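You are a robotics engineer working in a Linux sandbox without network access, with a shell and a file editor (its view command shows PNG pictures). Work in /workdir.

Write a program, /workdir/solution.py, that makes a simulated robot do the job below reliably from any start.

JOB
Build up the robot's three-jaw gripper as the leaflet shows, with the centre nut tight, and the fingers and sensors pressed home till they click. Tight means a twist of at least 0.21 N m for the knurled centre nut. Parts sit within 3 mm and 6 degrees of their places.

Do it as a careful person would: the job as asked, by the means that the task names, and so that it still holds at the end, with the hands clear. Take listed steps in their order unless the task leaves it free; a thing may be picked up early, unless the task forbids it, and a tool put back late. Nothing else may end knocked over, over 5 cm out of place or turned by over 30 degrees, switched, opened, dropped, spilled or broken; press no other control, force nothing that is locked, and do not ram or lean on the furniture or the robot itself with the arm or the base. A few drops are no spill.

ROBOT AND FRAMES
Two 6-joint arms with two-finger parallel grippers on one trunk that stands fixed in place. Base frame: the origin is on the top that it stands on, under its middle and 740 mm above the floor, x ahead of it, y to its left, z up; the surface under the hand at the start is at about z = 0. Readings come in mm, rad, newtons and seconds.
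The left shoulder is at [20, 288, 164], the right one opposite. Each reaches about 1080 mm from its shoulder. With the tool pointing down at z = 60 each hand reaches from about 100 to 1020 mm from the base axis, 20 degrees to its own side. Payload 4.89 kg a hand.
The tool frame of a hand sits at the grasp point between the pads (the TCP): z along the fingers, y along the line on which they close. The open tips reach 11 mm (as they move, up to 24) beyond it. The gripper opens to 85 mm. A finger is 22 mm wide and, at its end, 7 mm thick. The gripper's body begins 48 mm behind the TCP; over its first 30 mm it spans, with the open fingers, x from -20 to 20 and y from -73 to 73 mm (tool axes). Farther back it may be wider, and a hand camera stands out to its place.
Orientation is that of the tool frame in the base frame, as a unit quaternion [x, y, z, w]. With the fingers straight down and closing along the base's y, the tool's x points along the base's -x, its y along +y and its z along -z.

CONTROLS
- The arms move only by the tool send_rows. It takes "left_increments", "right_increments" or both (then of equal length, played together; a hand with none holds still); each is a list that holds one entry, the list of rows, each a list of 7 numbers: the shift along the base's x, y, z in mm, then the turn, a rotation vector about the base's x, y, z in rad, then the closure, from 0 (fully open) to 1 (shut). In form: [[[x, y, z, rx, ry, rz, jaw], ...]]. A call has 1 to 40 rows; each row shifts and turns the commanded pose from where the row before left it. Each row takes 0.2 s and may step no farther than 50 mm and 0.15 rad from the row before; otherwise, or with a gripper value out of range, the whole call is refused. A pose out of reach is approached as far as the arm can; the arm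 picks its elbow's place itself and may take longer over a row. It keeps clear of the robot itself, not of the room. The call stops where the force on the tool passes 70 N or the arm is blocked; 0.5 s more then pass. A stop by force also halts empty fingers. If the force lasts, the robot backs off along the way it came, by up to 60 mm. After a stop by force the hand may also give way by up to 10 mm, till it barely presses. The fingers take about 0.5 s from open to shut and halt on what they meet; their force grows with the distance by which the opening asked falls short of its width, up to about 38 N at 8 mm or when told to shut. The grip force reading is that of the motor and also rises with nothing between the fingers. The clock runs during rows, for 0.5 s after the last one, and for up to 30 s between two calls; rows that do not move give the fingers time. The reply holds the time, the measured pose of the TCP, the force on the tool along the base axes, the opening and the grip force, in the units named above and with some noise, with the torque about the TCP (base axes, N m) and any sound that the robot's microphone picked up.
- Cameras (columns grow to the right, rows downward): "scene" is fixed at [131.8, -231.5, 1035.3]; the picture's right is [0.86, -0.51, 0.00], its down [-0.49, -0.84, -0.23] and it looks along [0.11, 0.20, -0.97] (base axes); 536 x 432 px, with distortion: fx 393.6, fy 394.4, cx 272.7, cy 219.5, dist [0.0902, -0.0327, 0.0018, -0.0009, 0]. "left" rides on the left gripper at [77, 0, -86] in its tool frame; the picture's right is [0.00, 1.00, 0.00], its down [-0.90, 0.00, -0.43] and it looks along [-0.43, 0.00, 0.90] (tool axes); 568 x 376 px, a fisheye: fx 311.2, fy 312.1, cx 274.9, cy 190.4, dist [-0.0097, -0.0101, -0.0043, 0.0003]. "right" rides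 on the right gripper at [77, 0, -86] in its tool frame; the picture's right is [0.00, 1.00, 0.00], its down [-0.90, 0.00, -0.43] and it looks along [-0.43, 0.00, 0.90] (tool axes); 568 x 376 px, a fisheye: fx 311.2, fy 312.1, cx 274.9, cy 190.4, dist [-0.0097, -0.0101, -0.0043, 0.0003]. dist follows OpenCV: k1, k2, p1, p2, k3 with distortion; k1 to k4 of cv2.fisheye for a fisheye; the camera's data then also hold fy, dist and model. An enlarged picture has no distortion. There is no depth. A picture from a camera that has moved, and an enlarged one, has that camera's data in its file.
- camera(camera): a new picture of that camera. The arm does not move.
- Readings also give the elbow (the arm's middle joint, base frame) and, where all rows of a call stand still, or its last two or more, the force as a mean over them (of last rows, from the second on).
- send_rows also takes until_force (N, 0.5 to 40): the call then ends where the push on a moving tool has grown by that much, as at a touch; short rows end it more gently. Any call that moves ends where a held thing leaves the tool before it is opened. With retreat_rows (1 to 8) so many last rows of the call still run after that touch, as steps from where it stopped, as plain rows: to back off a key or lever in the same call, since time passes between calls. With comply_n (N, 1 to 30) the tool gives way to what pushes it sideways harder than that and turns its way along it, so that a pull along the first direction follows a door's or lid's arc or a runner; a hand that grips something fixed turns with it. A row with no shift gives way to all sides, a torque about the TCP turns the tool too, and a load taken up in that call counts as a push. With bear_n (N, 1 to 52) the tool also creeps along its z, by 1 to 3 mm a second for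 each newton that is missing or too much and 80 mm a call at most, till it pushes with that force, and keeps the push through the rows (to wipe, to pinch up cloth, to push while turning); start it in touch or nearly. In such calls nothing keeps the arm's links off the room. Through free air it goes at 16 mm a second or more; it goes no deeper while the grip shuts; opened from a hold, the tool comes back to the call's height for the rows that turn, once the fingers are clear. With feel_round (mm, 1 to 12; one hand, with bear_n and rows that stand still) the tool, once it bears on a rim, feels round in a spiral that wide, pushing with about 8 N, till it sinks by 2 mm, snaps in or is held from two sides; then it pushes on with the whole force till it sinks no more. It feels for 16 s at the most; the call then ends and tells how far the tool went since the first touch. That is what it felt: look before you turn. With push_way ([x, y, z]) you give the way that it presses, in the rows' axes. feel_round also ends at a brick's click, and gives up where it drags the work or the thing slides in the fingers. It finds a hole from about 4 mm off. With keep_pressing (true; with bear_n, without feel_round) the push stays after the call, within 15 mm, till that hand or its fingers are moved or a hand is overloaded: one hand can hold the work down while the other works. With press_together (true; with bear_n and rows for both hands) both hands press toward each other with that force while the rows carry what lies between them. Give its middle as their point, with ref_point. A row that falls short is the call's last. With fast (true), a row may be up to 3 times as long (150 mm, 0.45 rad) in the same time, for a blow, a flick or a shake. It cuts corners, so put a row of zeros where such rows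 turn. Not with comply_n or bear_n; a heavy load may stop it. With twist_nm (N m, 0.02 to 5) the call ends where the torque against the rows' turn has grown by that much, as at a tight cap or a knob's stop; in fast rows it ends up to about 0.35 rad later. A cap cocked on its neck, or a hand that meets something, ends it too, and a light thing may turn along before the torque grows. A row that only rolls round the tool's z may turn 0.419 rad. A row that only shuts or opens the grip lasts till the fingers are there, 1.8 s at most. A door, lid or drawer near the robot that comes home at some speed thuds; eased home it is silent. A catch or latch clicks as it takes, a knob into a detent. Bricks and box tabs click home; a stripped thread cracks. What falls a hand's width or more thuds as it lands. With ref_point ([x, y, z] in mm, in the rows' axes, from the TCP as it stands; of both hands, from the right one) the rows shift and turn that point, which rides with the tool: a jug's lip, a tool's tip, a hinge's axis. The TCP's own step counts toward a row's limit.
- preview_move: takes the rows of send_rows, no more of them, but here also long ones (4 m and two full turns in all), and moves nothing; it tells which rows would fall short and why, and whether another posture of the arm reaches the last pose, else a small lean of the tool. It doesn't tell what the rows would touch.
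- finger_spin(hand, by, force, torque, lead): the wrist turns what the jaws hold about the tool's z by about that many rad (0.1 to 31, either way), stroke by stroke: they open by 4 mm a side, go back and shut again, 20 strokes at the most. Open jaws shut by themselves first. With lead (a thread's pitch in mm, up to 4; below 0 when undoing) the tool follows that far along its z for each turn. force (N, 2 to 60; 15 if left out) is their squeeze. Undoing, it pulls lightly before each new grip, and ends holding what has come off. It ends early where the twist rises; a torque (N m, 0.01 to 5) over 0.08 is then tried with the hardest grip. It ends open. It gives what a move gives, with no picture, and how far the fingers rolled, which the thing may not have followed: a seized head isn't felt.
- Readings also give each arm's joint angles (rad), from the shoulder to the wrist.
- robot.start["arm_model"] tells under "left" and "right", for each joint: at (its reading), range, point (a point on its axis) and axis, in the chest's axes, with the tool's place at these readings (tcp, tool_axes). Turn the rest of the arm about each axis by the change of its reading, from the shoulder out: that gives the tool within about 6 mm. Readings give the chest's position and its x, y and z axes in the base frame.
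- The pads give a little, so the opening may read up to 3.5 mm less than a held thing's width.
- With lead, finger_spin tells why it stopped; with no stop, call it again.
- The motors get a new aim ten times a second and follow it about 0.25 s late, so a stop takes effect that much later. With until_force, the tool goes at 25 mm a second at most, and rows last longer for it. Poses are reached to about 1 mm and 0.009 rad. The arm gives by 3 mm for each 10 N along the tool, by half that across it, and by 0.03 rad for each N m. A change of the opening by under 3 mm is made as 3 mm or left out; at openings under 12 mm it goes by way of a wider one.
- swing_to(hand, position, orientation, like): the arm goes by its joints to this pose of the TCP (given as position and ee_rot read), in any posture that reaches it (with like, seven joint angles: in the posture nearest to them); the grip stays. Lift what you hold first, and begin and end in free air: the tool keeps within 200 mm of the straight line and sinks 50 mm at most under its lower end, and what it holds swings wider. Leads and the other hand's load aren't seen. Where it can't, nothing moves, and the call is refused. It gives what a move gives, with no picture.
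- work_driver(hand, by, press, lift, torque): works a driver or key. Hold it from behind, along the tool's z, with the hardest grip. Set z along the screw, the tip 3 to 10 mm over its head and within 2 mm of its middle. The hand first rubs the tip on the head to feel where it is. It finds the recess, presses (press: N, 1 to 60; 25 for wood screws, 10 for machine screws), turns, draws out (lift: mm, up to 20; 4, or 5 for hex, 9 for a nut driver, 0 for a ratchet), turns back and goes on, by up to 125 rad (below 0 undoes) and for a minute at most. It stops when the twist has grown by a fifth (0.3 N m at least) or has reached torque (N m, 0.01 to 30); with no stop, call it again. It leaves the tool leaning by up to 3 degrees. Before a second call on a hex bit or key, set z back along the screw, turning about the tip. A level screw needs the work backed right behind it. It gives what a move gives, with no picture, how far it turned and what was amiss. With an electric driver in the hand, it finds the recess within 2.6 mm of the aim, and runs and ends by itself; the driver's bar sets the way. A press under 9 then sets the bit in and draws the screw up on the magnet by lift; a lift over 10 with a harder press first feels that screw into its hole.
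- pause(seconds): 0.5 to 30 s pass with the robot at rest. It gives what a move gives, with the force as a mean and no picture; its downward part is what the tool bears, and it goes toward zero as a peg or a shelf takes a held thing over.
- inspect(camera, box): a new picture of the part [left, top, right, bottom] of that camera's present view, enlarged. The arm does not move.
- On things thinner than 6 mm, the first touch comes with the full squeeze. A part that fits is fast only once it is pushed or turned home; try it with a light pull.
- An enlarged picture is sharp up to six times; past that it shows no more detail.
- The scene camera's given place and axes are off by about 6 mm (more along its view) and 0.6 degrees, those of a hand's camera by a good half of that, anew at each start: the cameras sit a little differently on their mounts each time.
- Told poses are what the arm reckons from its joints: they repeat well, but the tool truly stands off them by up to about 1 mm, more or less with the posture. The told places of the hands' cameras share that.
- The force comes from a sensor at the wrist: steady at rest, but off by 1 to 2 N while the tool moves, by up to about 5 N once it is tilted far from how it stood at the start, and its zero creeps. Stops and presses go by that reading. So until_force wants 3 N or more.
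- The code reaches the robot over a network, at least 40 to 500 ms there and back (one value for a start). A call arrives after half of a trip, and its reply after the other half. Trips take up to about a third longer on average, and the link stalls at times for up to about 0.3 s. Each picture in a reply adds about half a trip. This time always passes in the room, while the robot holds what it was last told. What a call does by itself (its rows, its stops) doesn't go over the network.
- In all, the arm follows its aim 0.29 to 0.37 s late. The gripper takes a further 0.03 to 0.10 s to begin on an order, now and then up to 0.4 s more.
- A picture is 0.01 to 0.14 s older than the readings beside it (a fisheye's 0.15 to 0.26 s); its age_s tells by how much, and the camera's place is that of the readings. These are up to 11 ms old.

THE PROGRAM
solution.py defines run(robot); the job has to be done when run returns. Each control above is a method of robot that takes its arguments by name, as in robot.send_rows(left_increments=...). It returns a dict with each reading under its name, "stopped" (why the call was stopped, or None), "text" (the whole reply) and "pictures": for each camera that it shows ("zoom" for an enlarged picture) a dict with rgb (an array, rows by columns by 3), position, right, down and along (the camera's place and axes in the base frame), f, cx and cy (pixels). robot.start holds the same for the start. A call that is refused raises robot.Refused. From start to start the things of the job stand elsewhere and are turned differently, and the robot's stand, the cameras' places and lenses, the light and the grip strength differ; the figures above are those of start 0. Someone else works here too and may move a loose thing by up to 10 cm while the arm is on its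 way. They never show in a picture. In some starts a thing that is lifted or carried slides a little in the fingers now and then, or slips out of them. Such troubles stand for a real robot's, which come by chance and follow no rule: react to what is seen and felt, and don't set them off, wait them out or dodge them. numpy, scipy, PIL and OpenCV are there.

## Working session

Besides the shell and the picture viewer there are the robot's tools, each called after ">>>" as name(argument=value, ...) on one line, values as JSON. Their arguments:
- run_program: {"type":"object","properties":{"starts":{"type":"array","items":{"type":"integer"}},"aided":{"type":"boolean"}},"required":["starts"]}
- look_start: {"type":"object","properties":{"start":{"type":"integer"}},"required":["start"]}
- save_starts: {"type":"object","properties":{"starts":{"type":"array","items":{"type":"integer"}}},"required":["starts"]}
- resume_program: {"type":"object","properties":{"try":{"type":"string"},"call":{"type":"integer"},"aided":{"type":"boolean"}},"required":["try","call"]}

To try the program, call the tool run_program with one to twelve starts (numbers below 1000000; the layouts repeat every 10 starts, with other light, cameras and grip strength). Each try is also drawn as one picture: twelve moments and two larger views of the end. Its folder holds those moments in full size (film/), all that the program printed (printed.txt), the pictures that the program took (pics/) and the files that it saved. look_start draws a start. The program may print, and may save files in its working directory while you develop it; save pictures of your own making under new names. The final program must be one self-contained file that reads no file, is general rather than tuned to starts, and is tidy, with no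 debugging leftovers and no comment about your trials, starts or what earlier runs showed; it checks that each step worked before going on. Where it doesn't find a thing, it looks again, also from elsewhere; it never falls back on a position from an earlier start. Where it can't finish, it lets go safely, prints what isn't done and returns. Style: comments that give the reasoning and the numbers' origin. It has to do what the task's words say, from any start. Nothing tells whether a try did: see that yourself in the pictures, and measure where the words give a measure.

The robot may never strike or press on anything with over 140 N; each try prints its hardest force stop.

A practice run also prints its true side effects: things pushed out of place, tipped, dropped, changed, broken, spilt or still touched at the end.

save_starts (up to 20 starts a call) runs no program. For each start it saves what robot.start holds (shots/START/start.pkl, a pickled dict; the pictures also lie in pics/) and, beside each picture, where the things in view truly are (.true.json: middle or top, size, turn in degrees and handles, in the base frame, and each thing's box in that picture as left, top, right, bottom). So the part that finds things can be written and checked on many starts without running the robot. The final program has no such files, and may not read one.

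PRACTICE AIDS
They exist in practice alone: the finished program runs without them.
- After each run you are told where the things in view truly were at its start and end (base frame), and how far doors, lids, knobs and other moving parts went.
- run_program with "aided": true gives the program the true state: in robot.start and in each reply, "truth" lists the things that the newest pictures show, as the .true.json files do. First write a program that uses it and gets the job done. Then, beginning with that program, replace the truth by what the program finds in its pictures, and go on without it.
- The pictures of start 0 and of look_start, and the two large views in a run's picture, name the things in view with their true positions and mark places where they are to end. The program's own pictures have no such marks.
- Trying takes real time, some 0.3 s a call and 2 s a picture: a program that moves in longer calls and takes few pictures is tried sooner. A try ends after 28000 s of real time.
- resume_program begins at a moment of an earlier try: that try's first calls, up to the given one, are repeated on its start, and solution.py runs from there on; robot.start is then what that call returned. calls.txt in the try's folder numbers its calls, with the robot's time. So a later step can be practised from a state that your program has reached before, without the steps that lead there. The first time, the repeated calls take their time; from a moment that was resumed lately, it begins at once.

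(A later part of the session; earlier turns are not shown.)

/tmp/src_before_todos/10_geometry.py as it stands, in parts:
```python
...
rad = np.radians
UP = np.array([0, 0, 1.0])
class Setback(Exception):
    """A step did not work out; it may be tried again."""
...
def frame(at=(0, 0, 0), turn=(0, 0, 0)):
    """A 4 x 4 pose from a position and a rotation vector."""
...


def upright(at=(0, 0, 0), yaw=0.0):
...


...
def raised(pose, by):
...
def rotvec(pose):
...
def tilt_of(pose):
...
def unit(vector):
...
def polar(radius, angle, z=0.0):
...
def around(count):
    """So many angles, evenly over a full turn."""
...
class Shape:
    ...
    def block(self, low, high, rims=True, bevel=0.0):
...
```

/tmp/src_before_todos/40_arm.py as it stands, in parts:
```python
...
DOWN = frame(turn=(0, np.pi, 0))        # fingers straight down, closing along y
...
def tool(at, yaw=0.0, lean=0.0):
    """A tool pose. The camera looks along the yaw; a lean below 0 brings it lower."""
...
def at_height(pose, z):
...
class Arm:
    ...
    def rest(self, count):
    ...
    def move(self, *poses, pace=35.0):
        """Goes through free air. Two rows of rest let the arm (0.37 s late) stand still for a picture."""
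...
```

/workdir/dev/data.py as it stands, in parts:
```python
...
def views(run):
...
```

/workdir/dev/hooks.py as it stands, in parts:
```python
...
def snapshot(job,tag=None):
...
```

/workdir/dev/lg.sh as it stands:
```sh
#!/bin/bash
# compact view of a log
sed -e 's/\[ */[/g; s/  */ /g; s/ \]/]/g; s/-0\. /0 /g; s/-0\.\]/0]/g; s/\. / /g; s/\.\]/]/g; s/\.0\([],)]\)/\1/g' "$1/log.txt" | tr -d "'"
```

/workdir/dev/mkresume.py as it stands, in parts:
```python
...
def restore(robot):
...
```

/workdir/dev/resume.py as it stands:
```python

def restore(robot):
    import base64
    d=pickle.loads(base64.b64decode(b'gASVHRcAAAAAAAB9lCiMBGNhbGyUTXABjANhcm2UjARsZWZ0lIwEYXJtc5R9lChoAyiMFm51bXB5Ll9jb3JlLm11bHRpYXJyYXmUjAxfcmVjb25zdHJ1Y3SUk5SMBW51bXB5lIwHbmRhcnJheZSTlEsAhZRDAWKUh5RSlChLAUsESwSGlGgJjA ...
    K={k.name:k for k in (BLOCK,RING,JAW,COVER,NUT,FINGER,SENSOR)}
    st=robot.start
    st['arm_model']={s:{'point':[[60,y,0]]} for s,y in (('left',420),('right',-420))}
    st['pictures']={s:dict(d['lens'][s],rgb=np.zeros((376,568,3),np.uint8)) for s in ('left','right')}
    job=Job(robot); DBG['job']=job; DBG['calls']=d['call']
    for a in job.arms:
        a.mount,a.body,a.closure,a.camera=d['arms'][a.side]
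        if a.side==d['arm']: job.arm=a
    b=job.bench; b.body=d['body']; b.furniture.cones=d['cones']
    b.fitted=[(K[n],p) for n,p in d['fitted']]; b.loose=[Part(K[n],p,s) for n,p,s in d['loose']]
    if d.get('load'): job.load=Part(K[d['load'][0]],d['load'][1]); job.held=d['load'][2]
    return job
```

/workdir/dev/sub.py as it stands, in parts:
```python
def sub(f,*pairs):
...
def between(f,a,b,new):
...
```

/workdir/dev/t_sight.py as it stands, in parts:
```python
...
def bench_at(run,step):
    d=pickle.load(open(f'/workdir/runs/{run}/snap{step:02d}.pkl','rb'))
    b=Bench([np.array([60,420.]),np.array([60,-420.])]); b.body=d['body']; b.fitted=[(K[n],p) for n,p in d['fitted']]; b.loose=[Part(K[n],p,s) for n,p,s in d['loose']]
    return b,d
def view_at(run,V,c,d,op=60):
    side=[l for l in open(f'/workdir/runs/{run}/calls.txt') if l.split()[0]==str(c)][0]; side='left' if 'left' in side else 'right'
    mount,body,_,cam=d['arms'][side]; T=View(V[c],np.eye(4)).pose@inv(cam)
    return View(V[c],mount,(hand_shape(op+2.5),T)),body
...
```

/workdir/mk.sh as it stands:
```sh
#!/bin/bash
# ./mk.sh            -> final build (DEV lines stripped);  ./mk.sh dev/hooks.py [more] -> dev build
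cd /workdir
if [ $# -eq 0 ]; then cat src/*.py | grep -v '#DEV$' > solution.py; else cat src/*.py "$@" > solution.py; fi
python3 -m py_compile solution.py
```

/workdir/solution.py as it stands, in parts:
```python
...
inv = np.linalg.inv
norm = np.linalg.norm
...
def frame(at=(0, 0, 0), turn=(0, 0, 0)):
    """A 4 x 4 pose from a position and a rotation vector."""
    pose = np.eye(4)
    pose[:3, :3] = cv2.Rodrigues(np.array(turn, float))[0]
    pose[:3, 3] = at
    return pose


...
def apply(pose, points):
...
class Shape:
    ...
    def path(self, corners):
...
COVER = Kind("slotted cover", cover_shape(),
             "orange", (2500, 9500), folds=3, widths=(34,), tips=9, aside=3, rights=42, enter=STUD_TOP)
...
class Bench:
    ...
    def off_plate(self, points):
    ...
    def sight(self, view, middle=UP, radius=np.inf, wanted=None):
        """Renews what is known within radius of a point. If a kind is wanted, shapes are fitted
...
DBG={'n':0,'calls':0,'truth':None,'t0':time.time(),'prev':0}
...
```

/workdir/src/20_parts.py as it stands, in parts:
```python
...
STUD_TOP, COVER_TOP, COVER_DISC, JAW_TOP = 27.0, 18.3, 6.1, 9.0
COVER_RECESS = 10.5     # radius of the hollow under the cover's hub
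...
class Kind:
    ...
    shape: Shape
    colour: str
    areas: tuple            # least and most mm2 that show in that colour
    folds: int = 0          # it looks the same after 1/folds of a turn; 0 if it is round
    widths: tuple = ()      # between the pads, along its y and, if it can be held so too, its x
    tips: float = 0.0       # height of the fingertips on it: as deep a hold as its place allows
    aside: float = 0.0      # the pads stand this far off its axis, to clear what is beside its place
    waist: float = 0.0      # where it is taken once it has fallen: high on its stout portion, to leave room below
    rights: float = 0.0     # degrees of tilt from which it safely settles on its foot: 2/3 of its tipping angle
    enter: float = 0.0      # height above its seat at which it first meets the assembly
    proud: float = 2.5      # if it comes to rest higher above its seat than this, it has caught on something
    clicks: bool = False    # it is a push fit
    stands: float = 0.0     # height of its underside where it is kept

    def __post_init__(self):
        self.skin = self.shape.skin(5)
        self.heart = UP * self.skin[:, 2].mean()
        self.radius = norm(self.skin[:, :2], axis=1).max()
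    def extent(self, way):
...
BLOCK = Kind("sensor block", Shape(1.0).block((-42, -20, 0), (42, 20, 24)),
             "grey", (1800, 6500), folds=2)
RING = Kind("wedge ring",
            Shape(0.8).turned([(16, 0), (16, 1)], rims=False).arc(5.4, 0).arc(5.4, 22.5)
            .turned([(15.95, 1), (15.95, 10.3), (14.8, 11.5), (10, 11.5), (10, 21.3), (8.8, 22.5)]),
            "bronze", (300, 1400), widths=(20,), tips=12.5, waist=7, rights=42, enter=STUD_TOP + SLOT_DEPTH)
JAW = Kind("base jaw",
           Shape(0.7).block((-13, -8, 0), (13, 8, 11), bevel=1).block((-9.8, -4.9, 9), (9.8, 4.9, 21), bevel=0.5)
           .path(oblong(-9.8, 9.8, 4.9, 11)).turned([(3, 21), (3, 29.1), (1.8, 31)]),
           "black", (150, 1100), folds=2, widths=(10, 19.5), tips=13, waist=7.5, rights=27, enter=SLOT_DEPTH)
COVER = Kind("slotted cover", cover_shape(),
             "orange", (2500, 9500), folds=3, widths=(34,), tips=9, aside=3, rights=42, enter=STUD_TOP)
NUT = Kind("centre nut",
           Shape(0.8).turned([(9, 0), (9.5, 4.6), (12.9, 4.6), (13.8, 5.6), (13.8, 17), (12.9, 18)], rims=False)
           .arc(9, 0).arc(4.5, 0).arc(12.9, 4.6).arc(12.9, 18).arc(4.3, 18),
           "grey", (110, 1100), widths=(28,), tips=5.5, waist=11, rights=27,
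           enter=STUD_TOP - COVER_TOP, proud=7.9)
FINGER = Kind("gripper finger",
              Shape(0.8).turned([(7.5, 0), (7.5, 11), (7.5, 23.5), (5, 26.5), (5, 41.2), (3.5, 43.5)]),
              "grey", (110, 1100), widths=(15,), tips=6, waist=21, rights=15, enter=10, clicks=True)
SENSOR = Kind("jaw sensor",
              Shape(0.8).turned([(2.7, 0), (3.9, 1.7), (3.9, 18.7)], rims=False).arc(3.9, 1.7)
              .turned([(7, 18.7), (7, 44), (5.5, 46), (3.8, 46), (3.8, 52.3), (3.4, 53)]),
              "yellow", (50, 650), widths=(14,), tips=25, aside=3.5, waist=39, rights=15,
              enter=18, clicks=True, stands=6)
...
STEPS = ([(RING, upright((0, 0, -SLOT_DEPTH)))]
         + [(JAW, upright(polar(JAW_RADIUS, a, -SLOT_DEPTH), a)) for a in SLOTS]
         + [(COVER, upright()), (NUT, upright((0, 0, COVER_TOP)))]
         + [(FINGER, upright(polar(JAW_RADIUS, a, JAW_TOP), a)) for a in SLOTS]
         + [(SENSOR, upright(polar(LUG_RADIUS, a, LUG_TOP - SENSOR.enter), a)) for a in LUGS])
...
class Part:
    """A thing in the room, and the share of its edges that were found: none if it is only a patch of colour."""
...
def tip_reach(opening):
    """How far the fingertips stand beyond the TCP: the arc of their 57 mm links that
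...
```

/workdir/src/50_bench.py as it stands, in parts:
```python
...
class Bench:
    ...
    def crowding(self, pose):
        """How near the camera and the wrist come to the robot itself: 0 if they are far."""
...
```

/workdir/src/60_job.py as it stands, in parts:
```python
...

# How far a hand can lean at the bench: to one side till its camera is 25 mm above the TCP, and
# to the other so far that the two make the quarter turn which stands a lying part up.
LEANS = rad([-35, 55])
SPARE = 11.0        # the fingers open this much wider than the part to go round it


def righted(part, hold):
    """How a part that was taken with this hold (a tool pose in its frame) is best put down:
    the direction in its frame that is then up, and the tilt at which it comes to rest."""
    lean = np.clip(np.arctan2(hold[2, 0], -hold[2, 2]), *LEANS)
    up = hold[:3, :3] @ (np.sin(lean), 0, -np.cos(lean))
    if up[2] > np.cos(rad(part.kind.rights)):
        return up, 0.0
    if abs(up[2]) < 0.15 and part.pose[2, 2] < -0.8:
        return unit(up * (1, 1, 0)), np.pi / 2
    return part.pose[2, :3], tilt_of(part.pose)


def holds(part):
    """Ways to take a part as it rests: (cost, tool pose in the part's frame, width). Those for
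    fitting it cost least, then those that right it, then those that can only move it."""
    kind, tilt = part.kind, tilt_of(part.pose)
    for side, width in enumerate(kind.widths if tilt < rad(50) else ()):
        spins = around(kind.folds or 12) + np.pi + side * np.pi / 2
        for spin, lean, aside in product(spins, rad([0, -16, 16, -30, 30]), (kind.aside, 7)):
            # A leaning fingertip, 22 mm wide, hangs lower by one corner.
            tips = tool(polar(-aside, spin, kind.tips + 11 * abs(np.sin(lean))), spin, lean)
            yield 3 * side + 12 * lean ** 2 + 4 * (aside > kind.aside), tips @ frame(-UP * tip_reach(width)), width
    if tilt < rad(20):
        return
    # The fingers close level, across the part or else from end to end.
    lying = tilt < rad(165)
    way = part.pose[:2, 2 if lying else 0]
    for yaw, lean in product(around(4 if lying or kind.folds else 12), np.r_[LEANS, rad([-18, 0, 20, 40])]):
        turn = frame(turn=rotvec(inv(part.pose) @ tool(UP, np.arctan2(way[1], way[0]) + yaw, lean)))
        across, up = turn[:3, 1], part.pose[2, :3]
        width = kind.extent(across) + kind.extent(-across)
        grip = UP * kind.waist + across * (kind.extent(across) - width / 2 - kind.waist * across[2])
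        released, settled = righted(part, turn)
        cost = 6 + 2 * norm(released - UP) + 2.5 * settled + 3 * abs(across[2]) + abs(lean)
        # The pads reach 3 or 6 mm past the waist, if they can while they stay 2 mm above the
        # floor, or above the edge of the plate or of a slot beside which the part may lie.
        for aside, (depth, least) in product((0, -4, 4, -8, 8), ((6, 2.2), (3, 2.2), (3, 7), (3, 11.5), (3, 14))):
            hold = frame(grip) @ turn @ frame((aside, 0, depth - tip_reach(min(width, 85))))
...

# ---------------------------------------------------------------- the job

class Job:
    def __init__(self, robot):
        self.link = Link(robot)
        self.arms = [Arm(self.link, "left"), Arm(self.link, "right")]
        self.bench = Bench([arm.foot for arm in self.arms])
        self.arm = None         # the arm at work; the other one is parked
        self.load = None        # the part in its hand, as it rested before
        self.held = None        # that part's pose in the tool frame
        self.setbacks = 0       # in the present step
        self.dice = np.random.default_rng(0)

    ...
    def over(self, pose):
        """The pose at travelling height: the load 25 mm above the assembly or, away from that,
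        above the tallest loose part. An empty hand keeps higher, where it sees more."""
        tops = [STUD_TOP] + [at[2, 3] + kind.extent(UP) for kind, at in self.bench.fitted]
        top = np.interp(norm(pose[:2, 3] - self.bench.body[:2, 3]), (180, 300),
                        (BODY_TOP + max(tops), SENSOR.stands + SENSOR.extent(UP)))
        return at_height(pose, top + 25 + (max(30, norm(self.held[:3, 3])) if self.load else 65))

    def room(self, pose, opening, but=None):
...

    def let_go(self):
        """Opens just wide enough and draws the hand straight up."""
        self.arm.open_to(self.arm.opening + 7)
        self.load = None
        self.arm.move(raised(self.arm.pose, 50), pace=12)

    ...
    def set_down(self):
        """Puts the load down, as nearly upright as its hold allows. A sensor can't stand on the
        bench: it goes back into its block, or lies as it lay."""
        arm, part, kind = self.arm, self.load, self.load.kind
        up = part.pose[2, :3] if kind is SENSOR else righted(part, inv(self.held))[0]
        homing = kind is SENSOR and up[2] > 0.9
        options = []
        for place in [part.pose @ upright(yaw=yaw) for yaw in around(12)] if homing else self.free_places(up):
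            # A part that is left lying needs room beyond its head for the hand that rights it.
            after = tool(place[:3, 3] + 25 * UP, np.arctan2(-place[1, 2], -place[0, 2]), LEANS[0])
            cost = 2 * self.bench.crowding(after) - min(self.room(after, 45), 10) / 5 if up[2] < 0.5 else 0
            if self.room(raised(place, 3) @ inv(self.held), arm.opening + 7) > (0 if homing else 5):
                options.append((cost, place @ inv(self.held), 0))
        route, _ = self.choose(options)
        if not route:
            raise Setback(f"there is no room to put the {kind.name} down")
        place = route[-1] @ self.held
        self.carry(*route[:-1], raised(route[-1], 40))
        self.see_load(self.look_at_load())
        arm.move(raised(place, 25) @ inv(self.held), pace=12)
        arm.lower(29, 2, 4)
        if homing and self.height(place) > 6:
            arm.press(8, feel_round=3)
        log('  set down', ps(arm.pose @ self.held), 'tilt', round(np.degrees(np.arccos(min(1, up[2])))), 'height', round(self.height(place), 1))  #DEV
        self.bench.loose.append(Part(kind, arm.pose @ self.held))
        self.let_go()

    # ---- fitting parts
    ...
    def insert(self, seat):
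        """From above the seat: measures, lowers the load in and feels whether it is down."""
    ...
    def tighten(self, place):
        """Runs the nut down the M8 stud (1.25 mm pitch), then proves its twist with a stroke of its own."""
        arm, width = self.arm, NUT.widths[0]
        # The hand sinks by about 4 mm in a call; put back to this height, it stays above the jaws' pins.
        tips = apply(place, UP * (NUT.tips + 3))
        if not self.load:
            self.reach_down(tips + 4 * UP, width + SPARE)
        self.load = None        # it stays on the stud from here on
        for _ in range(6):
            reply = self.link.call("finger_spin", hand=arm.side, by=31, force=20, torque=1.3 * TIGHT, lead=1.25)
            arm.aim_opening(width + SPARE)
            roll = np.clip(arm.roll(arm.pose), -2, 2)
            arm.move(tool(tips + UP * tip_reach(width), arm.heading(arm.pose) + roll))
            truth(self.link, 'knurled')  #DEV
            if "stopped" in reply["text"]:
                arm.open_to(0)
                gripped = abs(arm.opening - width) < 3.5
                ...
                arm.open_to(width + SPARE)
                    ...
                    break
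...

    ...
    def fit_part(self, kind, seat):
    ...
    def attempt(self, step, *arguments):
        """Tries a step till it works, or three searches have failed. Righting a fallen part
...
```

```bash
cd /workdir && cat > dev/t_masks.py <<'E'
"""replays every recorded 'sight' picture without shape fits; lists patches on/near the plate or on the loose cover"""
from t_sight import *
import solution
tot=0; hits=[]
for run in sys.argv[1:]:
    V=views(run); snaps=sorted((pickle.load(open(f,'rb'))['call'],int(os.path.basename(f)[4:-4])) for f in glob.glob(f'/workdir/runs/{run}/snap??.pkl'))
    calls=sorted(int(os.path.basename(f)[1:5]) for f in glob.glob(f'/workdir/runs/{run}/o*_sight.jpg'))[:45]
    out=[]
    for c in calls:
        if c not in V or c<=snaps[0][0]: continue
        step=max(s for k,s in snaps if k<c); b,d=bench_at(run,step); v,b.body=view_at(run,V,c,d,85 if V[c]['position'][2]>700 else 60)
        DBG['calls']=int(run[-2:])*100+c%100; seen=b.sight(v); tot+=1
        cov=[p for p in seen if p.kind is COVER]
        for p in seen:
            if b.off_plate(p.patch)<14: out.append((c,p.kind.name.split()[-1],*apply(inv(b.body),p.patch)[:2].round().astype(int).tolist()))
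            elif p.kind is not COVER and any(norm((p.patch-q.patch)[:2])<52 for q in cov): out.append((c,'ONCOVER',p.kind.name.split()[-1]))
    print(run,str(out).replace("'",'').replace(', ',','))
print(tot)
E
(python3 dev/t_masks.py 019_start4{1,2,3,4,5} 018_start3{5,6,7} > /tmp/a.txt 2>&1 &  python3 dev/t_masks.py 019_start4{6,7,8,9} 019_start50 018_start3{8,9} 018_start40 > /tmp/b.txt 2>&1; wait); cat /tmp/a.txt /tmp/b.txt | cut -c1-700
```

```text
019_start41 [(214,nut,-54,52),(218,nut,-50,61),(231,nut,35,-30),(240,nut,-47,57),(245,nut,21,67),(254,nut,-52,60),(284,finger,-62,64),(288,nut,-48,59),(301,finger,-25,-71),(301,nut,54,11),(307,finger,3,-80),(310,nut,-47,57),(315,finger,63,39),(315,finger,3,76),(324,nut,-54,56),(358,nut,-47,65)]
019_start42 [(56,ring,-22,74),(60,ring,-16,76),(64,nut,-5,-68),(73,ring,-16,75),(78,ring,-20,75),(84,ring,-18,73),(87,ring,-17,74),(101,ring,-18,76),(105,ring,-16,76),(109,nut,3,-65),(118,ring,-15,75),(123,ring,-20,75),(123,finger,39,72),(129,ring,-18,73),(132,ring,-16,74),(146,ring,-17,74),(150,ring,-16,76),(154,nut,-14,-70),(163,ring,-16,75),(168,ring,-21,76),(174,ring,-18,73),(177,ring,-17,75)]
019_start43 [(250,finger,-5,76),(301,finger,-5,76),(351,finger,-17,76)]
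019_start44 []
019_start45 [(100,nut,-37,-55),(213,nut,-46,-55),(223,nut,-27,-58),(223,finger,45,-44),(472,finger,-22,-85),(556,finger,47,-56)]
Traceback (most recent call last):
  File "/workdir/dev/t_masks.py", line 6, in <module>
    V=views(run); snaps=sorted((pickle.load(open(f,'rb'))['call'],int(os.path.basename(f)[4:-4])) for f in glob.glob(f'/workdir/runs/{run}/snap??.pkl'))
  File "/workdir/dev/data.py", line 6, in views
    calls=[int(l.split()[0]) for l in open(d+'/calls.txt') if 'inspect' in l]
                                      ~~~~^^^^^^^^^^^^^^^^
FileNotFoundError: [Errno 2] No such file or directory: '/workdir/runs/018_start35/calls.txt'
019_start46 []
019_start47 [(246,nut,28,-36),(252,finger,-6,-81),(260,nut,5,61),(266,finger,-11,76),(342,nut,18,-57),(342,finger,63,49),(348,finger,-10,-80),(356,nut,5,62),(362,finger,-12,76)]
019_start48 [(86,finger,6,65),(190,finger,-53,-63),(190,finger,-36,44),(190,finger,-50,59),(230,ONCOVER,jaw),(234,ONCOVER,jaw),(238,ONCOVER,jaw),(256,block,-7,-66),(256,nut,57,-66),(262,ONCOVER,jaw),(262,finger,-7,-83),(265,ONCOVER,jaw),(265,finger,47,-67),(265,finger,10,-53),(265,nut,-22,-72),(270,finger,-13,56),(284,finger,-66,-60),(316,ONCOVER,jaw),(316,nut,-22,-77),(316,finger,-55,54),(320,ONCOVER,jaw),(324,ONCOVER,jaw),(342,finger,52,-69),(342,finger,-49,-69),(348,ONCOVER,jaw),(348,finger,-10,-82),(351,ONCOVER,jaw),(351,finger,47,-68),(351,finger,8,-53),(351,nut,-21,-72),(356,finger,-6,56)]
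019_start49 [(168,finger,-52,-55),(224,nut,-19,70),(230,finger,-6,77),(238,finger,45,-57),(238,finger,58,-26),(238,nut,-25,-65),(278,nut,-51,-56),(320,nut,-6,68),(326,finger,-13,76),(334,finger,45,-57),(334,nut,5,-48)]
019_start50 [(27,finger,-52,-54)]
018_start38 [(46,finger,-31,47)]
018_start39 []
018_start40 []
218
```

```bash
cd /workdir && python3 dev/mont.py /tmp/m.png 4 480 /tmp/o4131_sight.jpg /tmp/o4264_sight.jpg /tmp/o4350_sight.jpg /tmp/o4500_sight.jpg /tmp/o4523_sight.jpg /tmp/o4890_sight.jpg /tmp/o5027_sight.jpg /tmp/o3846_sight.jpg
```

```text
(no output)
```

View /tmp/m.png

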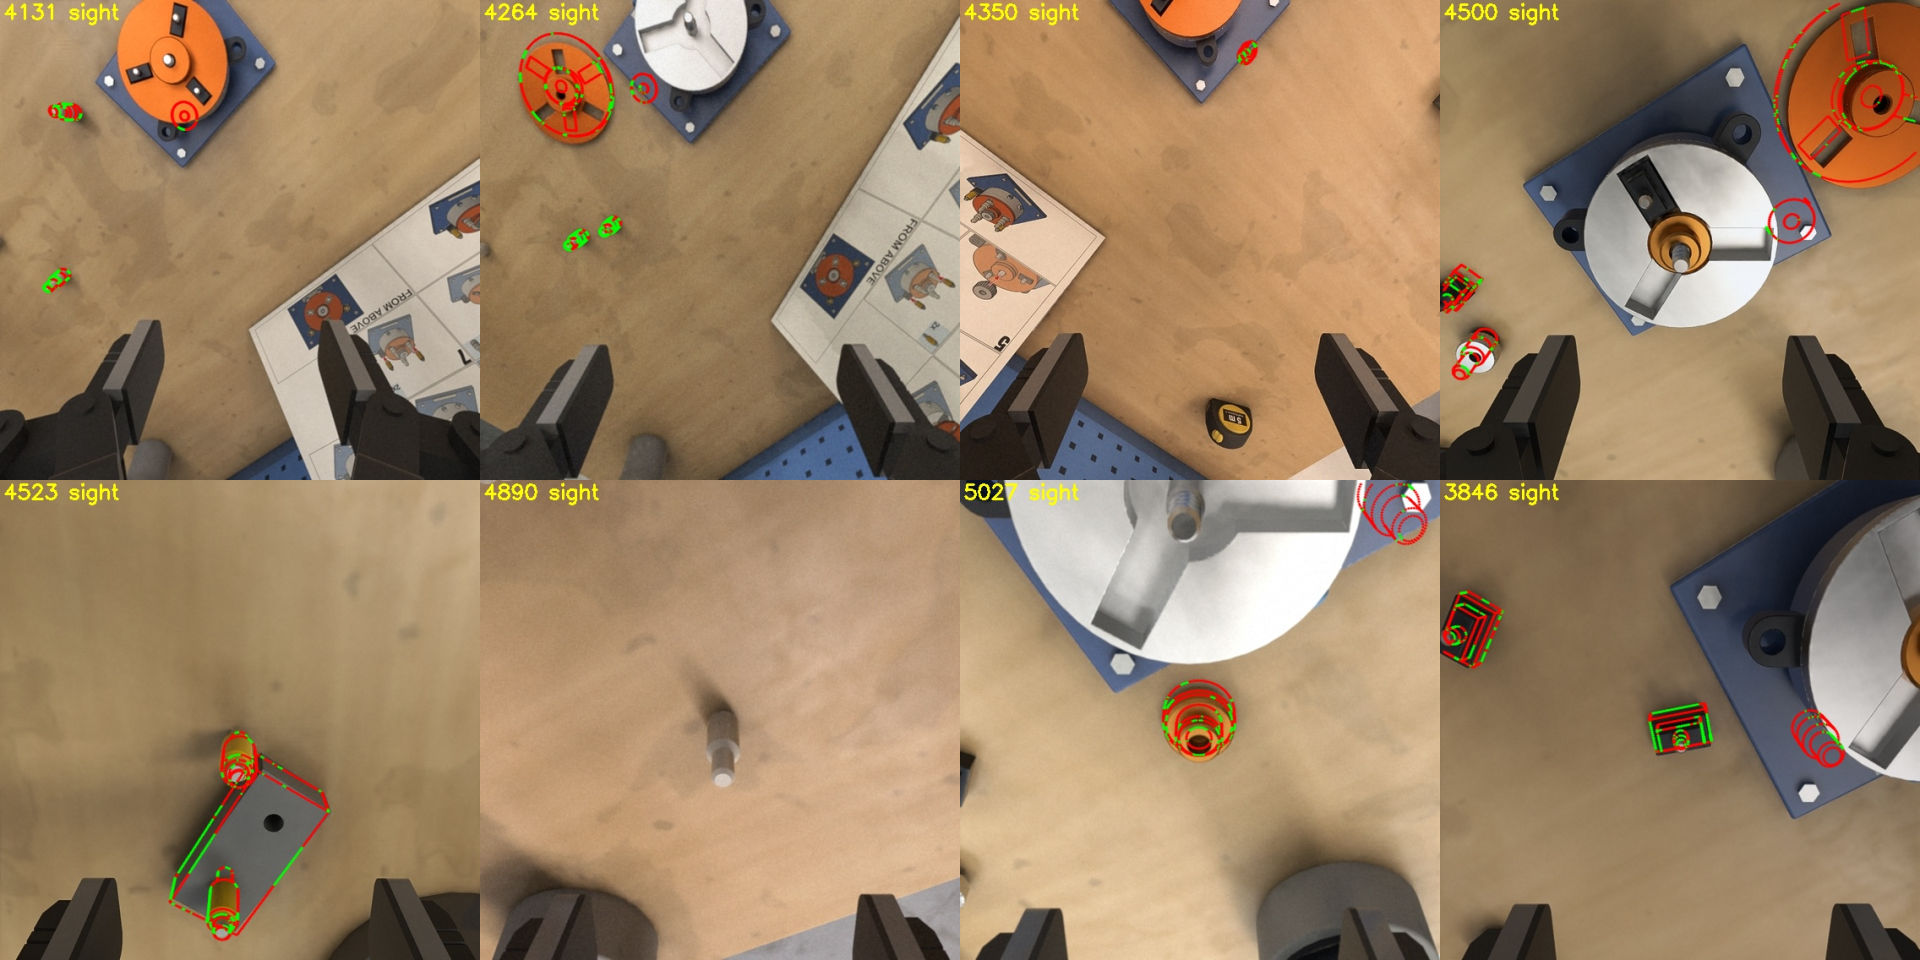

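```bash
cd /workdir && python3 - <<'E'
import sys; sys.path.insert(0,'dev')
from sub import *
sub('src/20_parts.py',
('''    rights: float = 0.0     # degrees of tilt from which it safely settles on its foot: 2/3 of its tipping angle
''','''    rights: float = 0.0     # degrees of tilt from which it settles on its foot, well short of its tipping angle
    # How far the hand leans with it, in degrees: to one side till the camera is 20 mm above the
    # bench, and to the other so far that the two make the turn which stands the part up.
    leans: tuple = (-35, 55)
'''),
('''aside=3, rights=42, enter=STUD_TOP)''','''aside=3, rights=75, leans=(-48, 60),
             enter=STUD_TOP)'''))
between('src/60_job.py','# How far a hand can lean at the bench','# ---------------------------------------------------------------- the job','''SPARE = 11.0        # the fingers open this much wider than the part to go round it


def righted(part, hold):
    """How a part that was taken with this hold (a tool pose in its frame) is best put down:
    the direction in its frame that is then up, and the tilt at which it comes to rest."""
    lean = np.clip(np.arctan2(hold[2, 0], -hold[2, 2]), *rad(part.kind.leans))
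    up = hold[:3, :3] @ (np.sin(lean), 0, -np.cos(lean))
    if up[2] > np.cos(rad(part.kind.rights)):
        return up, 0.0
    if abs(up[2]) < 0.15 and part.pose[2, 2] < -0.8:
        return unit(up * (1, 1, 0)), np.pi / 2
    return part.pose[2, :3], tilt_of(part.pose)


def fitting_holds(kind):
    """From above, with the pads on the faces by which the part can be put in its place."""
    for side, width in enumerate(kind.widths):
        spins = around(kind.folds or 12) + np.pi + side * np.pi / 2
        for spin, lean, aside in product(spins, rad([0, -16, 16, -30, 30]), (kind.aside, 7)):
            # A leaning fingertip, 22 mm wide, hangs lower by one corner.
            tips = tool(polar(-aside, spin, kind.tips + 11 * abs(np.sin(lean))), spin, lean)
            yield 3 * side + 12 * lean ** 2 + 4 * (aside > kind.aside), tips @ frame(-UP * tip_reach(width)), width


def fallen_holds(part):
    """With the fingers closing level, across the part or else from end to end."""
    kind, up, lying = part.kind, part.pose[2, :3], tilt_of(part.pose) < rad(165)
    way = part.pose[:2, 2 if lying else 0]
    # The pads reach 6 or 3 mm past the waist, but stay 2 mm above the floor, or above the
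    # edge of the plate or of a slot, against which the part may lie.
    reaches = [(6, 2.2)] + [(3, least) for least in (2.2, 7, 11.5, 14) if least < kind.extent(up) + kind.extent(-up) - 3]
    for yaw, lean in product(around(4 if lying or kind.folds else 12), rad([*kind.leans, -18, 0, 20, 40])):
        turn = frame(turn=rotvec(inv(part.pose) @ tool(UP, np.arctan2(way[1], way[0]) + yaw, lean)))
        across = turn[:3, 1]
        width = kind.extent(across) + kind.extent(-across)
        grip = UP * kind.waist + across * (kind.extent(across) - width / 2 - kind.waist * across[2])
        released, settled = righted(part, turn)
        cost = 6 + 2 * norm(released - UP) + 2.5 * settled + 3 * abs(across[2]) + abs(lean)
        for aside, (depth, least) in product((0, -4, 4, -8, 8), reaches):
            hold = frame(grip) @ turn @ frame((aside, 0, depth - tip_reach(width)))
            corner = (apply(hold, [(x, 0, tip_reach(width)) for x in (-11, 11)]) @ up).min() + kind.extent(-up)
            lift = max(0, least - corner)
            yield cost + 0.15 * abs(aside) + 0.5 * lift - 0.25 * depth, frame(up * lift) @ hold, width


def recess_holds():
    """The cover is wider than the hand opens. Upside down, it is pinched between its rim and
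    its recess, into which a corner of one fingertip dips by 5 mm."""
    dip, lean = 5.0, rad(COVER.leans[1])
    behind_corner, before_corner = dip * np.tan(lean), dip / np.tan(lean)
    width = COVER.radius - np.sqrt(COVER_RECESS ** 2 - (behind_corner + before_corner) ** 2 / 4)
    for spin, side in product(around(24), (-1, 1)):
        corner = tool(((before_corner - behind_corner) / 2, side * (COVER.radius - width / 2), -dip), 0, lean)
        yield 6, DOWN @ upright(yaw=spin) @ corner @ frame((11, 0, -tip_reach(width))), width


def holds(part):
    """Ways to take a part as it rests: (cost, tool pose in the part's frame, width). Those for
    fitting it cost least, then those that right it, then those that can only move it."""
    tilt = tilt_of(part.pose)
    if tilt < rad(50):
        yield from fitting_holds(part.kind)
    if tilt > rad(20) and part.kind is not COVER:
        yield from fallen_holds(part)
    if tilt > rad(130) and part.kind is COVER:
        yield from recess_holds()


''')
sub('src/60_job.py',
('''        return at_height(pose, top + 25 + (max(30, norm(self.held[:3, 3])) if self.load else 65))
''','''        if not self.load:
            return at_height(pose, top + 90)
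        hangs = pose[2, 3] - Part(self.load.kind, pose @ self.held).lowest
        return at_height(pose, top + 25 + max(30, norm(self.held[:3, 3]), hangs))
'''),
('''    def let_go(self):
        """Opens just wide enough and draws the hand straight up."""
''','''    def let_go(self, way=(0, 0, 50)):
        """Opens just wide enough and draws the hand away."""
'''),
('''        self.load = None
        self.arm.move(raised(self.arm.pose, 50), pace=12)
''','''        self.load = None
        self.arm.move(frame(way) @ self.arm.pose, pace=12)
'''),
('''            # A part that is left lying needs room beyond its head for the hand that rights it.
            after = tool(place[:3, 3] + 25 * UP, np.arctan2(-place[1, 2], -place[0, 2]), LEANS[0])
            cost = 2 * self.bench.crowding(after) - min(self.room(after, 45), 10) / 5 if up[2] < 0.5 else 0
            if self.room(raised(place, 3) @ inv(self.held), arm.opening + 7) > (0 if homing else 5):
                options.append((cost, place @ inv(self.held), 0))
''','''            # A part that is left lying needs room beyond its head for the hand that rights it.
            after = tool(place[:3, 3] + 25 * UP, np.arctan2(-place[1, 2], -place[0, 2]), rad(kind.leans[0]))
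            cost = 2 * self.bench.crowding(after) - min(self.room(after, 45), 10) / 5 if up[2] < 0.2 else 0
            pose = place @ inv(self.held)
            room = min(self.room(frame(way) @ pose, arm.opening + 7) for way in (3 * UP, way_out(kind, place)))
            if room > (0 if homing else 5):
                options.append((cost, pose, 0))
'''),
('''        self.bench.loose.append(Part(kind, arm.pose @ self.held))
        self.let_go()
''','''        self.bench.loose.append(Part(kind, arm.pose @ self.held))
        self.let_go(way_out(kind, place))
'''),
('''def fitting_holds(kind):''','''def way_out(kind, place):
    """The hand leaves a part upward. But a cover on its rim leans on the fingers, and sinks
    flat as they back away from under it."""
    if kind is COVER and tilt_of(place) > rad(50):
        return -2 * COVER.radius * unit(place[:3, 2] * (1, 1, 0))
    return 50 * UP


def fitting_holds(kind):'''))
E
grep -n LEANS src/*.py; cat dev/exp5.py | head -30; dev/lg.sh runs/019_start49 | grep -E 'SETBACK|=== step' | head -12; ls runs/019_start49/snap1*; sed -n '183,190p' runs/019_start49/calls.txt
```

```text
def run(robot):
    job=restore(robot); arm=job.arm
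    foot=np.array([60,-420,0.])
    for deg in (66,20):
      u=polar(1,rad(deg))
      print('direction',deg)
      for tilt in (0,10,20,30,40):
        out=[]
        for rel in (0,-45,45,-90,90,180):
            yaw=rad(deg+180+rel)
            def G(d): return frame(foot+u*d+UP*8,np.cross(UP,u)*rad(tilt))@tool((0,0,0),yaw)@frame((0,0,-24))
            if abs(arm.roll(G(200)))>rad(168): out.append('%d:roll'%rel); continue
            rows=arm.rows([at_height(G(215),200),G(215)],300,.7); n=len(rows)
            rows+=[[*(-5*u).tolist(),0,0,0,0.7]]*30
            for r in rows: r[6]=.7
            r=robot.preview_move(left_increments=[rows]); m=re.search(r'\(row (\d+): ([^;]*);([^)]*)',r['text'])
            if not m: out.append('%d:ok'%rel); continue
            d=215-5*(int(m[1])-n)
            out.append('%d:%d %s(%d)'%(rel,d,m[2][-8:],job.room(G(d),26,job.bench.loose and min(job.bench.loose,key=lambda p:norm(p.heart-foot))))) 
        print(tilt,' | '.join(out))
=== step 0 call 24 t=67 real=143
SETBACK practice drop call 39
=== step 1 call 80 t=179 real=397
=== step 2 call 100 t=214 real=489
=== step 3 call 120 t=252 real=585
=== step 4 call 141 t=290 real=684
SETBACK the slotted cover was not caught properly call 154
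SETBACK practice drop call 186
SETBACK no slotted cover was found within reach call 264
SETBACK no slotted cover was found within reach call 360
SETBACK no slotted cover was found within reach call 457
runs/019_start49/snap1040.pkl
runs/019_start49/snap1155.pkl
runs/019_start49/snap1187.pkl
runs/019_start49/snap1265.pkl
runs/019_start49/snap1361.pkl
runs/019_start49/snap1458.pkl
183 356.2 s preview_move
184 359.2 s send_rows
185 361.0 s send_rows
186 362.5 s send_rows
187 362.6 s camera
188 363.9 s send_rows
189 365.2 s send_rows
190 365.4 s inspect
```

```bash
cd /workdir && cat > dev/exp_on.py <<'E'

def run(robot):
    job=restore(robot); first=[1]
    def step(kind,seat):
        if first: first.pop(); job.load=load; raise Setback('resumed')
        job.fit_part(kind,seat)
    load,job.load=job.load,None
    n=len(job.bench.fitted)
    for kind,seat in STEPS[n:n+globals().get('N_STEPS',1)]:
        snapshot(job)
        if not job.attempt(step,kind,seat): break
    print('fitted',len(job.bench.fitted),'from',n)
E
python3 dev/mkresume.py 019_start49 1187 && ./mk.sh dev/hooks.py dev/resume.py dev/exp_on.py
```

```text
call 187
```

>>> resume_program(try="019_start49", call=187, aided=true)

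```text
start 49: the program ran to its end; ended at 526 s after 77 calls; force stops 0; side effects: none; picture: runs/020_start49/film.png
truly, at the start (base frame, mm): bronze wedge ring middle [147.0, 159.0, 11.0], turned -109.0 degrees; base jaw middle [202.0, 188.0, 16.0], turned -78.0 degrees; base jaw middle [377.0, 134.0, 16.0], turned -66.0 degrees; base jaw middle [332.0, 297.0, 16.0], turned -80.0 degrees; slotted cover middle [387.0, -151.0, 9.0], turned -61.0 degrees; knurled centre nut middle [80.0, 137.0, 9.0], turned -88.0 degrees; gripper finger middle [158.0, -219.0, 22.0], turned -76.0 degrees; gripper finger middle [319.0, -325.0, 22.0], turned -117.0 degrees; jaw sensor middle [183.0, 318.0, 33.0], turned -123.0 degrees; jaw sensor middle [159.0, 281.0, 33.0], turned -123.0 degrees; lid middle [615.0, -500.0, 160.0], turned -90.0 degrees; travel mug middle [615.0, -500.0, 77.0], turned -90.0 degrees; leaflet middle [620.0, -51.0, 133.0], turned -94.0 degrees; tape measure middle [615.0, 430.0, 33.0], turned -65.0 degrees
truly, at the end (base frame, mm): bronze wedge ring middle [260.0, 0.0, 67.0], turned -151.0 degrees; base jaw middle [245.0, 26.0, 72.0], turned 120.0 degrees; base jaw middle [290.0, 0.0, 72.0], turned 0.0 degrees; base jaw middle [244.0, -28.0, 72.0], turned 60.0 degrees; slotted cover middle [260.0, -1.0, 77.0], turned -89.0 degrees; knurled centre nut middle [80.0, 137.0, 9.0], turned -88.0 degrees; gripper finger middle [158.0, -219.0, 22.0], turned -76.0 degrees; gripper finger middle [319.0, -325.0, 22.0], turned -117.0 degrees; gripper finger middle [93.0, -285.0, 22.0], turned -107.0 degrees; jaw sensor middle [183.0, 318.0, 33.0], turned -123.0 degrees; jaw sensor middle [159.0, 281.0, 33.0], turned -123.0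 degrees; sensor block middle [171.0, 299.0, 12.0], turned -123.0 degrees; leaflet middle [620.0, -51.0, 133.0], turned -94.0 degrees
Setback: resumed
Setback: the slotted cover has to be put down for a better hold
fitted 5 from 4
```

```bash
cd /workdir; dev/lg.sh runs/020_start49 | cut -c1-200; python3 dev/mont.py /tmp/m.png 4 450 $(ls runs/020_start49/o*_{hand,table}.jpg | sort | head -4) $(ls runs/020_start49/film/*.png | sed -n '6,9p')
```

```text
=== step 4 call 187 t=363 real=531
SETBACK resumed call 187
 truth [([297, -166, 9], [0, 18], 124, 180)]
 sight [(block, [173, 298, 12], 0), (sensor, [183, 315, 35], 0), (sensor, [159, 279, 35], 0), (nut, [83, 136, 10], 0)]
 sight [(cover, [300, -174, 10], 0), (finger, [318, -327, 23], 0), (finger, [157, -220, 23], 0), (finger, [93, -285, 23], 0)]
 seated [-2.9 -0.8 0] r[-0.2 -0.2 0] 0.45
 seated [4.3 -2.2 0] r[-0.1 -0.7 0.4] 0.33
 seated [0.2 0.3 0] r[0.4 -0.1 -1.6] 0.37
 sight []
 sight [(cover, [301, -171, 10], 0)]
 study slotted cover [297.4 -167.9 18.9] r[41 175.2 -0.5] centre [297.4 -168 9.7] tilt 180 0.91 standing 0.25 call 212
 TRUE [(cover, [297, -166, 9], 180)]
slotted cover right table [297.2 -167.9 18.4] r[40.5 175.3 -0.5] 0.94 hold [-29.9 -4.4 -15.8] r[-61.8 -107.1 -35.7] lean 60 w 38.7
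 gripped 37.2 34.6 [-1.3 0.1 2.6] [0.6 -0.4 -0.5] r[-0.2 0 -0.6]
 in hand [0.3 -0.7 0.7] r[0 -0.2 -0.3] 0.92 37.2
 ref [0.2 0 0.3] swing [0.4 -0.2 0] 0.92
 TRUE-known [-0.4 0.9 -0.2] TRUE-est [-0.6 1 -0.7] tilt 180
SETBACK the slotted cover has to be put down for a better hold call 220
 truth [([297, -167, 33], [23, 42], 124, 180)]
 in hand [0.1 0.5 0.1] r[0 0.2 0.1] 0.95 37.2
 in hand [0.1 0.5 0.1] r[0 0.3 0.1] 0.95 37.2
 in hand [0.2 0.4 0.5] r[0.2 0.6 0.3] 0.97 37.2
 slide [-0.3 0 -0.2] swing [-0.3 0.1 -0.2] 0.95
 TRUE-known [-0.8 0.5 -0.8] TRUE-est [-0.7 0.1 -0.4] tilt 72
 set down [360.4 -159.9 44.9] r[-26.7 90.6 127] tilt 72 height -0.2
 seated [1.7 -2.6 0] r[0.1 0.1 0] 0.39
 seated [-1.4 3.4 0] r[1.1 0.4 -0.6] 0.39
 seated [0 0 0] r[-0.3 0 0.2] 0.33
 sight []
 sight [(cover, [364, -201, 10], 0.86)]
slotted cover right table [364.1 -200.8 0.1] r[0 0 30] 0.89 hold [3 0 32.1] r[0 0 180] lean 0 w 34.0
 gripped 33.7 34.9 [-0.6 -0.2 3.4] [-0.2 0 -0.1] r[0.1 0.1 0.1]
 in hand [-0.2 -0.5 -0.9] r[0 0.1 -0.6] 0.93 33.7
 ref [0.5 0 0] swing [0 -0.2 0.7] 0.93
 TRUE-known [0.3 -0.8 0.2] TRUE-est [-0.2 -1.3 0.2] tilt 0
 in hand [-0.8 1.1 -0.7] r[0 -0.2 0.3] 0.92 33.7
 in hand [-0.8 1.1 -0.7] r[0 -0.2 0.3] 0.93 33.7
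 in hand [-0.8 1.1 -0.6] r[0 -0.2 0.3] 0.92 33.7
 slide [0 0 -0.4] swing [0 0.2 -0.3] 0.92
 TRUE-known [0.6 -1.1 -0.4] TRUE-est [0.6 -0.1 0] tilt 0
 body [-0.1 0.2 -0.1] r[0 0 0] 0.84
 touch [0.4 -0.3 9.4] r[0.1 -0.1 0.3] call 260
 #261 t=522 send_rows: the right tool went since the first touch: [-0.7, -0.6, -9] | stopped in row 2 (right hand): it sank and bears again, or is held from two sides; the commanded pose is now the me
 pressed 10 [259.2 0.6 100.3] [-0.1 0.4 0.6]
 felt [0.3 0.5 0.7] r[-0.2 -0.6 0.1]
 seated [-0.1 -0.8 0] r[0 0 0.8] 0.87
 truth [([260, -1, 77], [68, 86], -89, 0)]
```

View /tmp/m.png

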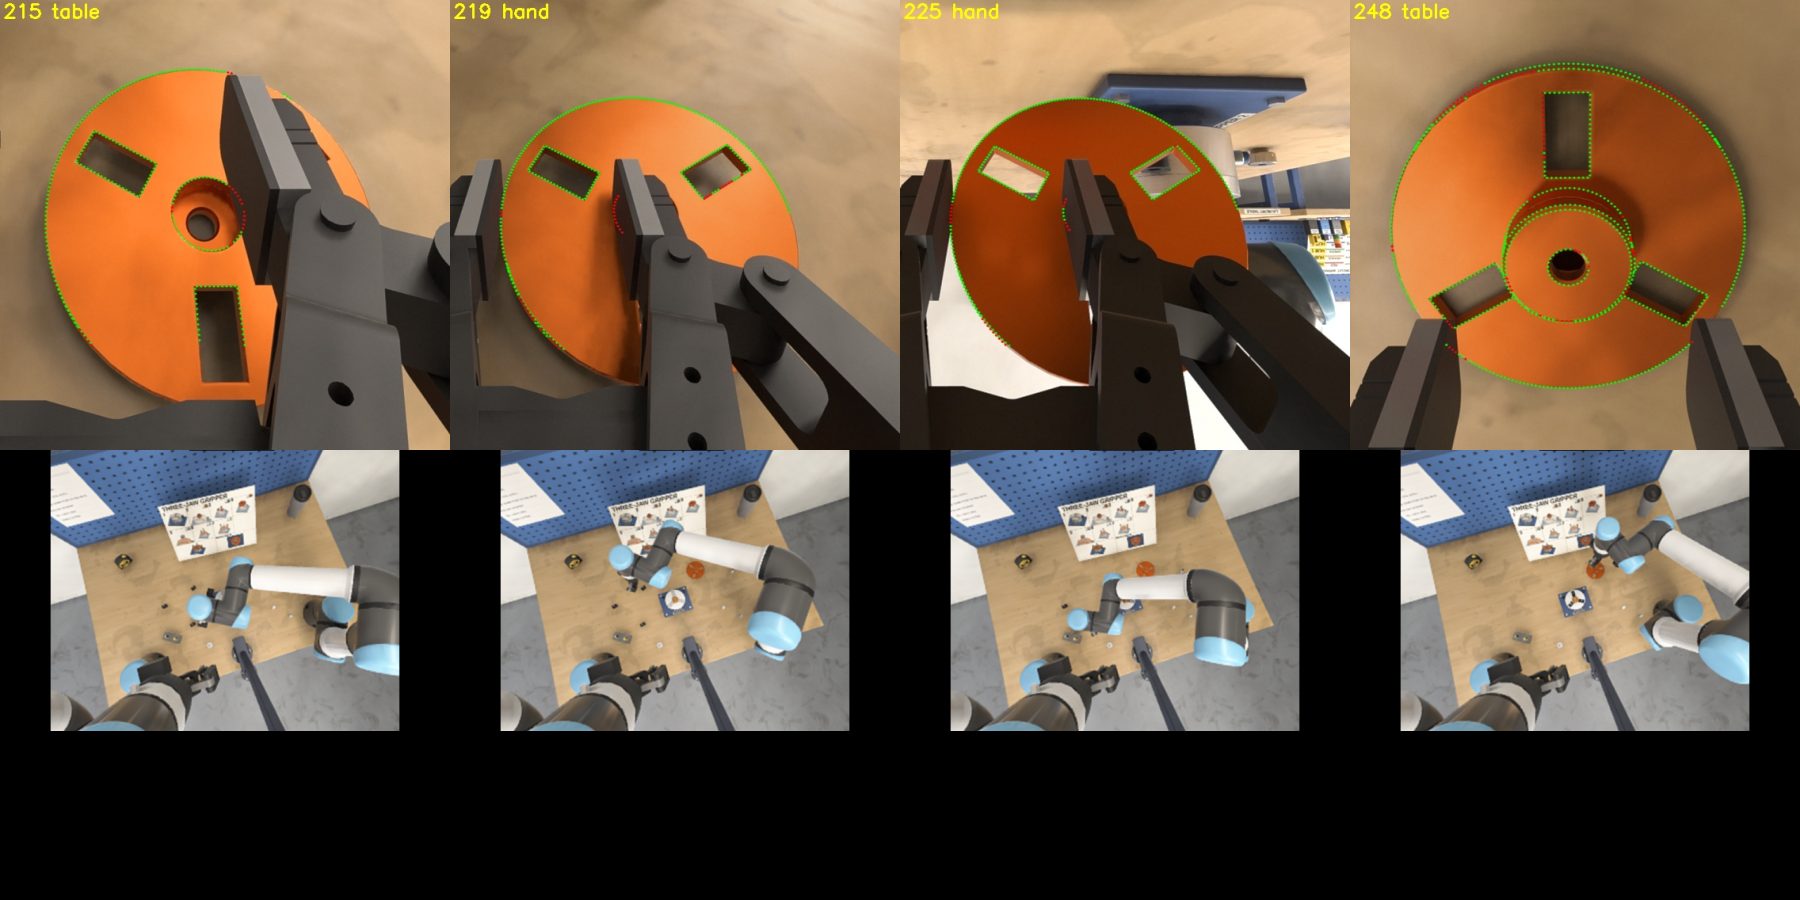

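```bash
cd /workdir && for s in 41 42 43 44 47 48; do echo $s $(ls runs/019_start$s/snap1???.pkl | sed 's/.*snap//; s/.pkl//' | head -6); done; dev/lg.sh runs/019_start43 | grep SETBACK | head -3; dev/lg.sh runs/019_start48 | grep SETBACK | head -5;  dev/lg.sh runs/019_start47 | grep SETBACK | head -5
cat > dev/mkresume.py <<'E'
"""usage: mkresume.py RUN SNAP [RUN SNAP ...] -> dev/resume.py with restore(robot), which picks the snapshot by the robot's time"""
import sys,pickle,base64,json,os,glob,numpy as np
ds={}
for run,step in zip(sys.argv[1::2],map(int,sys.argv[2::2])):
    d=pickle.load(open(f'/workdir/runs/{run}/snap{step:02d}.pkl','rb'))
    first=sorted(glob.glob('/workdir/runs/*_'+run.split('_')[1]+'/pics/000_left.json'))[0]
    d['lens']={s:json.load(open(first.replace('left',s))) for s in ('left','right')}
    t=[float(l.split()[1]) for l in open(f'/workdir/runs/{run}/calls.txt') if l.split()[0]==str(d['call'])][0]
    ds[t]=d; print(run,'call',d['call'],'t',t)
open('/workdir/dev/resume.py','w').write('''
def restore(robot):
    import base64
    ds=pickle.loads(base64.b64decode(%r))
    K={k.name:k for k in (BLOCK,RING,JAW,COVER,NUT,FINGER,SENSOR)}
    st=robot.start; d=ds[min(ds,key=lambda t:abs(t-st['t']))]
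    st['arm_model']={s:{'point':[[60,y,0]]} for s,y in (('left',420),('right',-420))}
    st['pictures']={s:dict(d['lens'][s],rgb=np.zeros((376,568,3),np.uint8)) for s in ('left','right')}
    job=Job(robot); DBG['job']=job; DBG['calls']=d['call']
    for a in job.arms:
        a.mount,a.body,a.closure,a.camera=d['arms'][a.side]
        if a.side==d['arm']: job.arm=a
    b=job.bench; b.body=d['body']; b.furniture.cones=d['cones']; b.furniture.boxes=d.get('boxes',b.furniture.boxes)
    if 'boxes' not in d:
        for back,top in ((-6,60),(35,150),(100,300)): b.furniture.block((500+back,-230,0),(800,130,top),rims=False)
    b.fitted=[(K[n],p) for n,p in d['fitted']]; b.loose=[Part(K[n],p,s) for n,p,s in d['loose']]
    if d.get('load'): job.load=Part(K[d['load'][0]],d['load'][1]); job.held=d['load'][2]
    return job
'''%base64.b64encode(pickle.dumps(ds)))
E
```

```text
41 1065 1200 1270 1345 1419
42 1041 1088 1133 1178
43 1127 1148 1154 1215 1263 1314
44 1060 1126 1173 1221 1270 1317
47 1087 1125 1206 1287 1383 1480
48 1040 1065 1121 1176 1206 1303
SETBACK practice drop call 126
SETBACK the centre nut has to be put down for a better hold call 147
SETBACK practice drop call 153
SETBACK practice drop call 39
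SETBACK practice drop call 64
SETBACK practice drop call 120
SETBACK practice drop call 175
SETBACK the base jaw has to be put down for a better hold call 205
SETBACK practice drop call 86
SETBACK the base jaw has to be put down for a better hold call 124
SETBACK practice drop call 205
SETBACK no slotted cover was found within reach call 286
SETBACK no slotted cover was found within reach call 382
```

```bash
cd /workdir && python3 dev/mkresume.py 019_start42 1041 019_start44 1060 019_start43 1154 019_start41 1200 019_start47 1206 019_start48 1303 && ./mk.sh dev/hooks.py dev/resume.py dev/exp_on.py
```

```text
019_start42 call 41 t 106.7
019_start44 call 60 t 124.1
019_start43 call 154 t 357.3
019_start41 call 200 t 417.6
019_start47 call 206 t 436.5
019_start48 call 303 t 660.6
```

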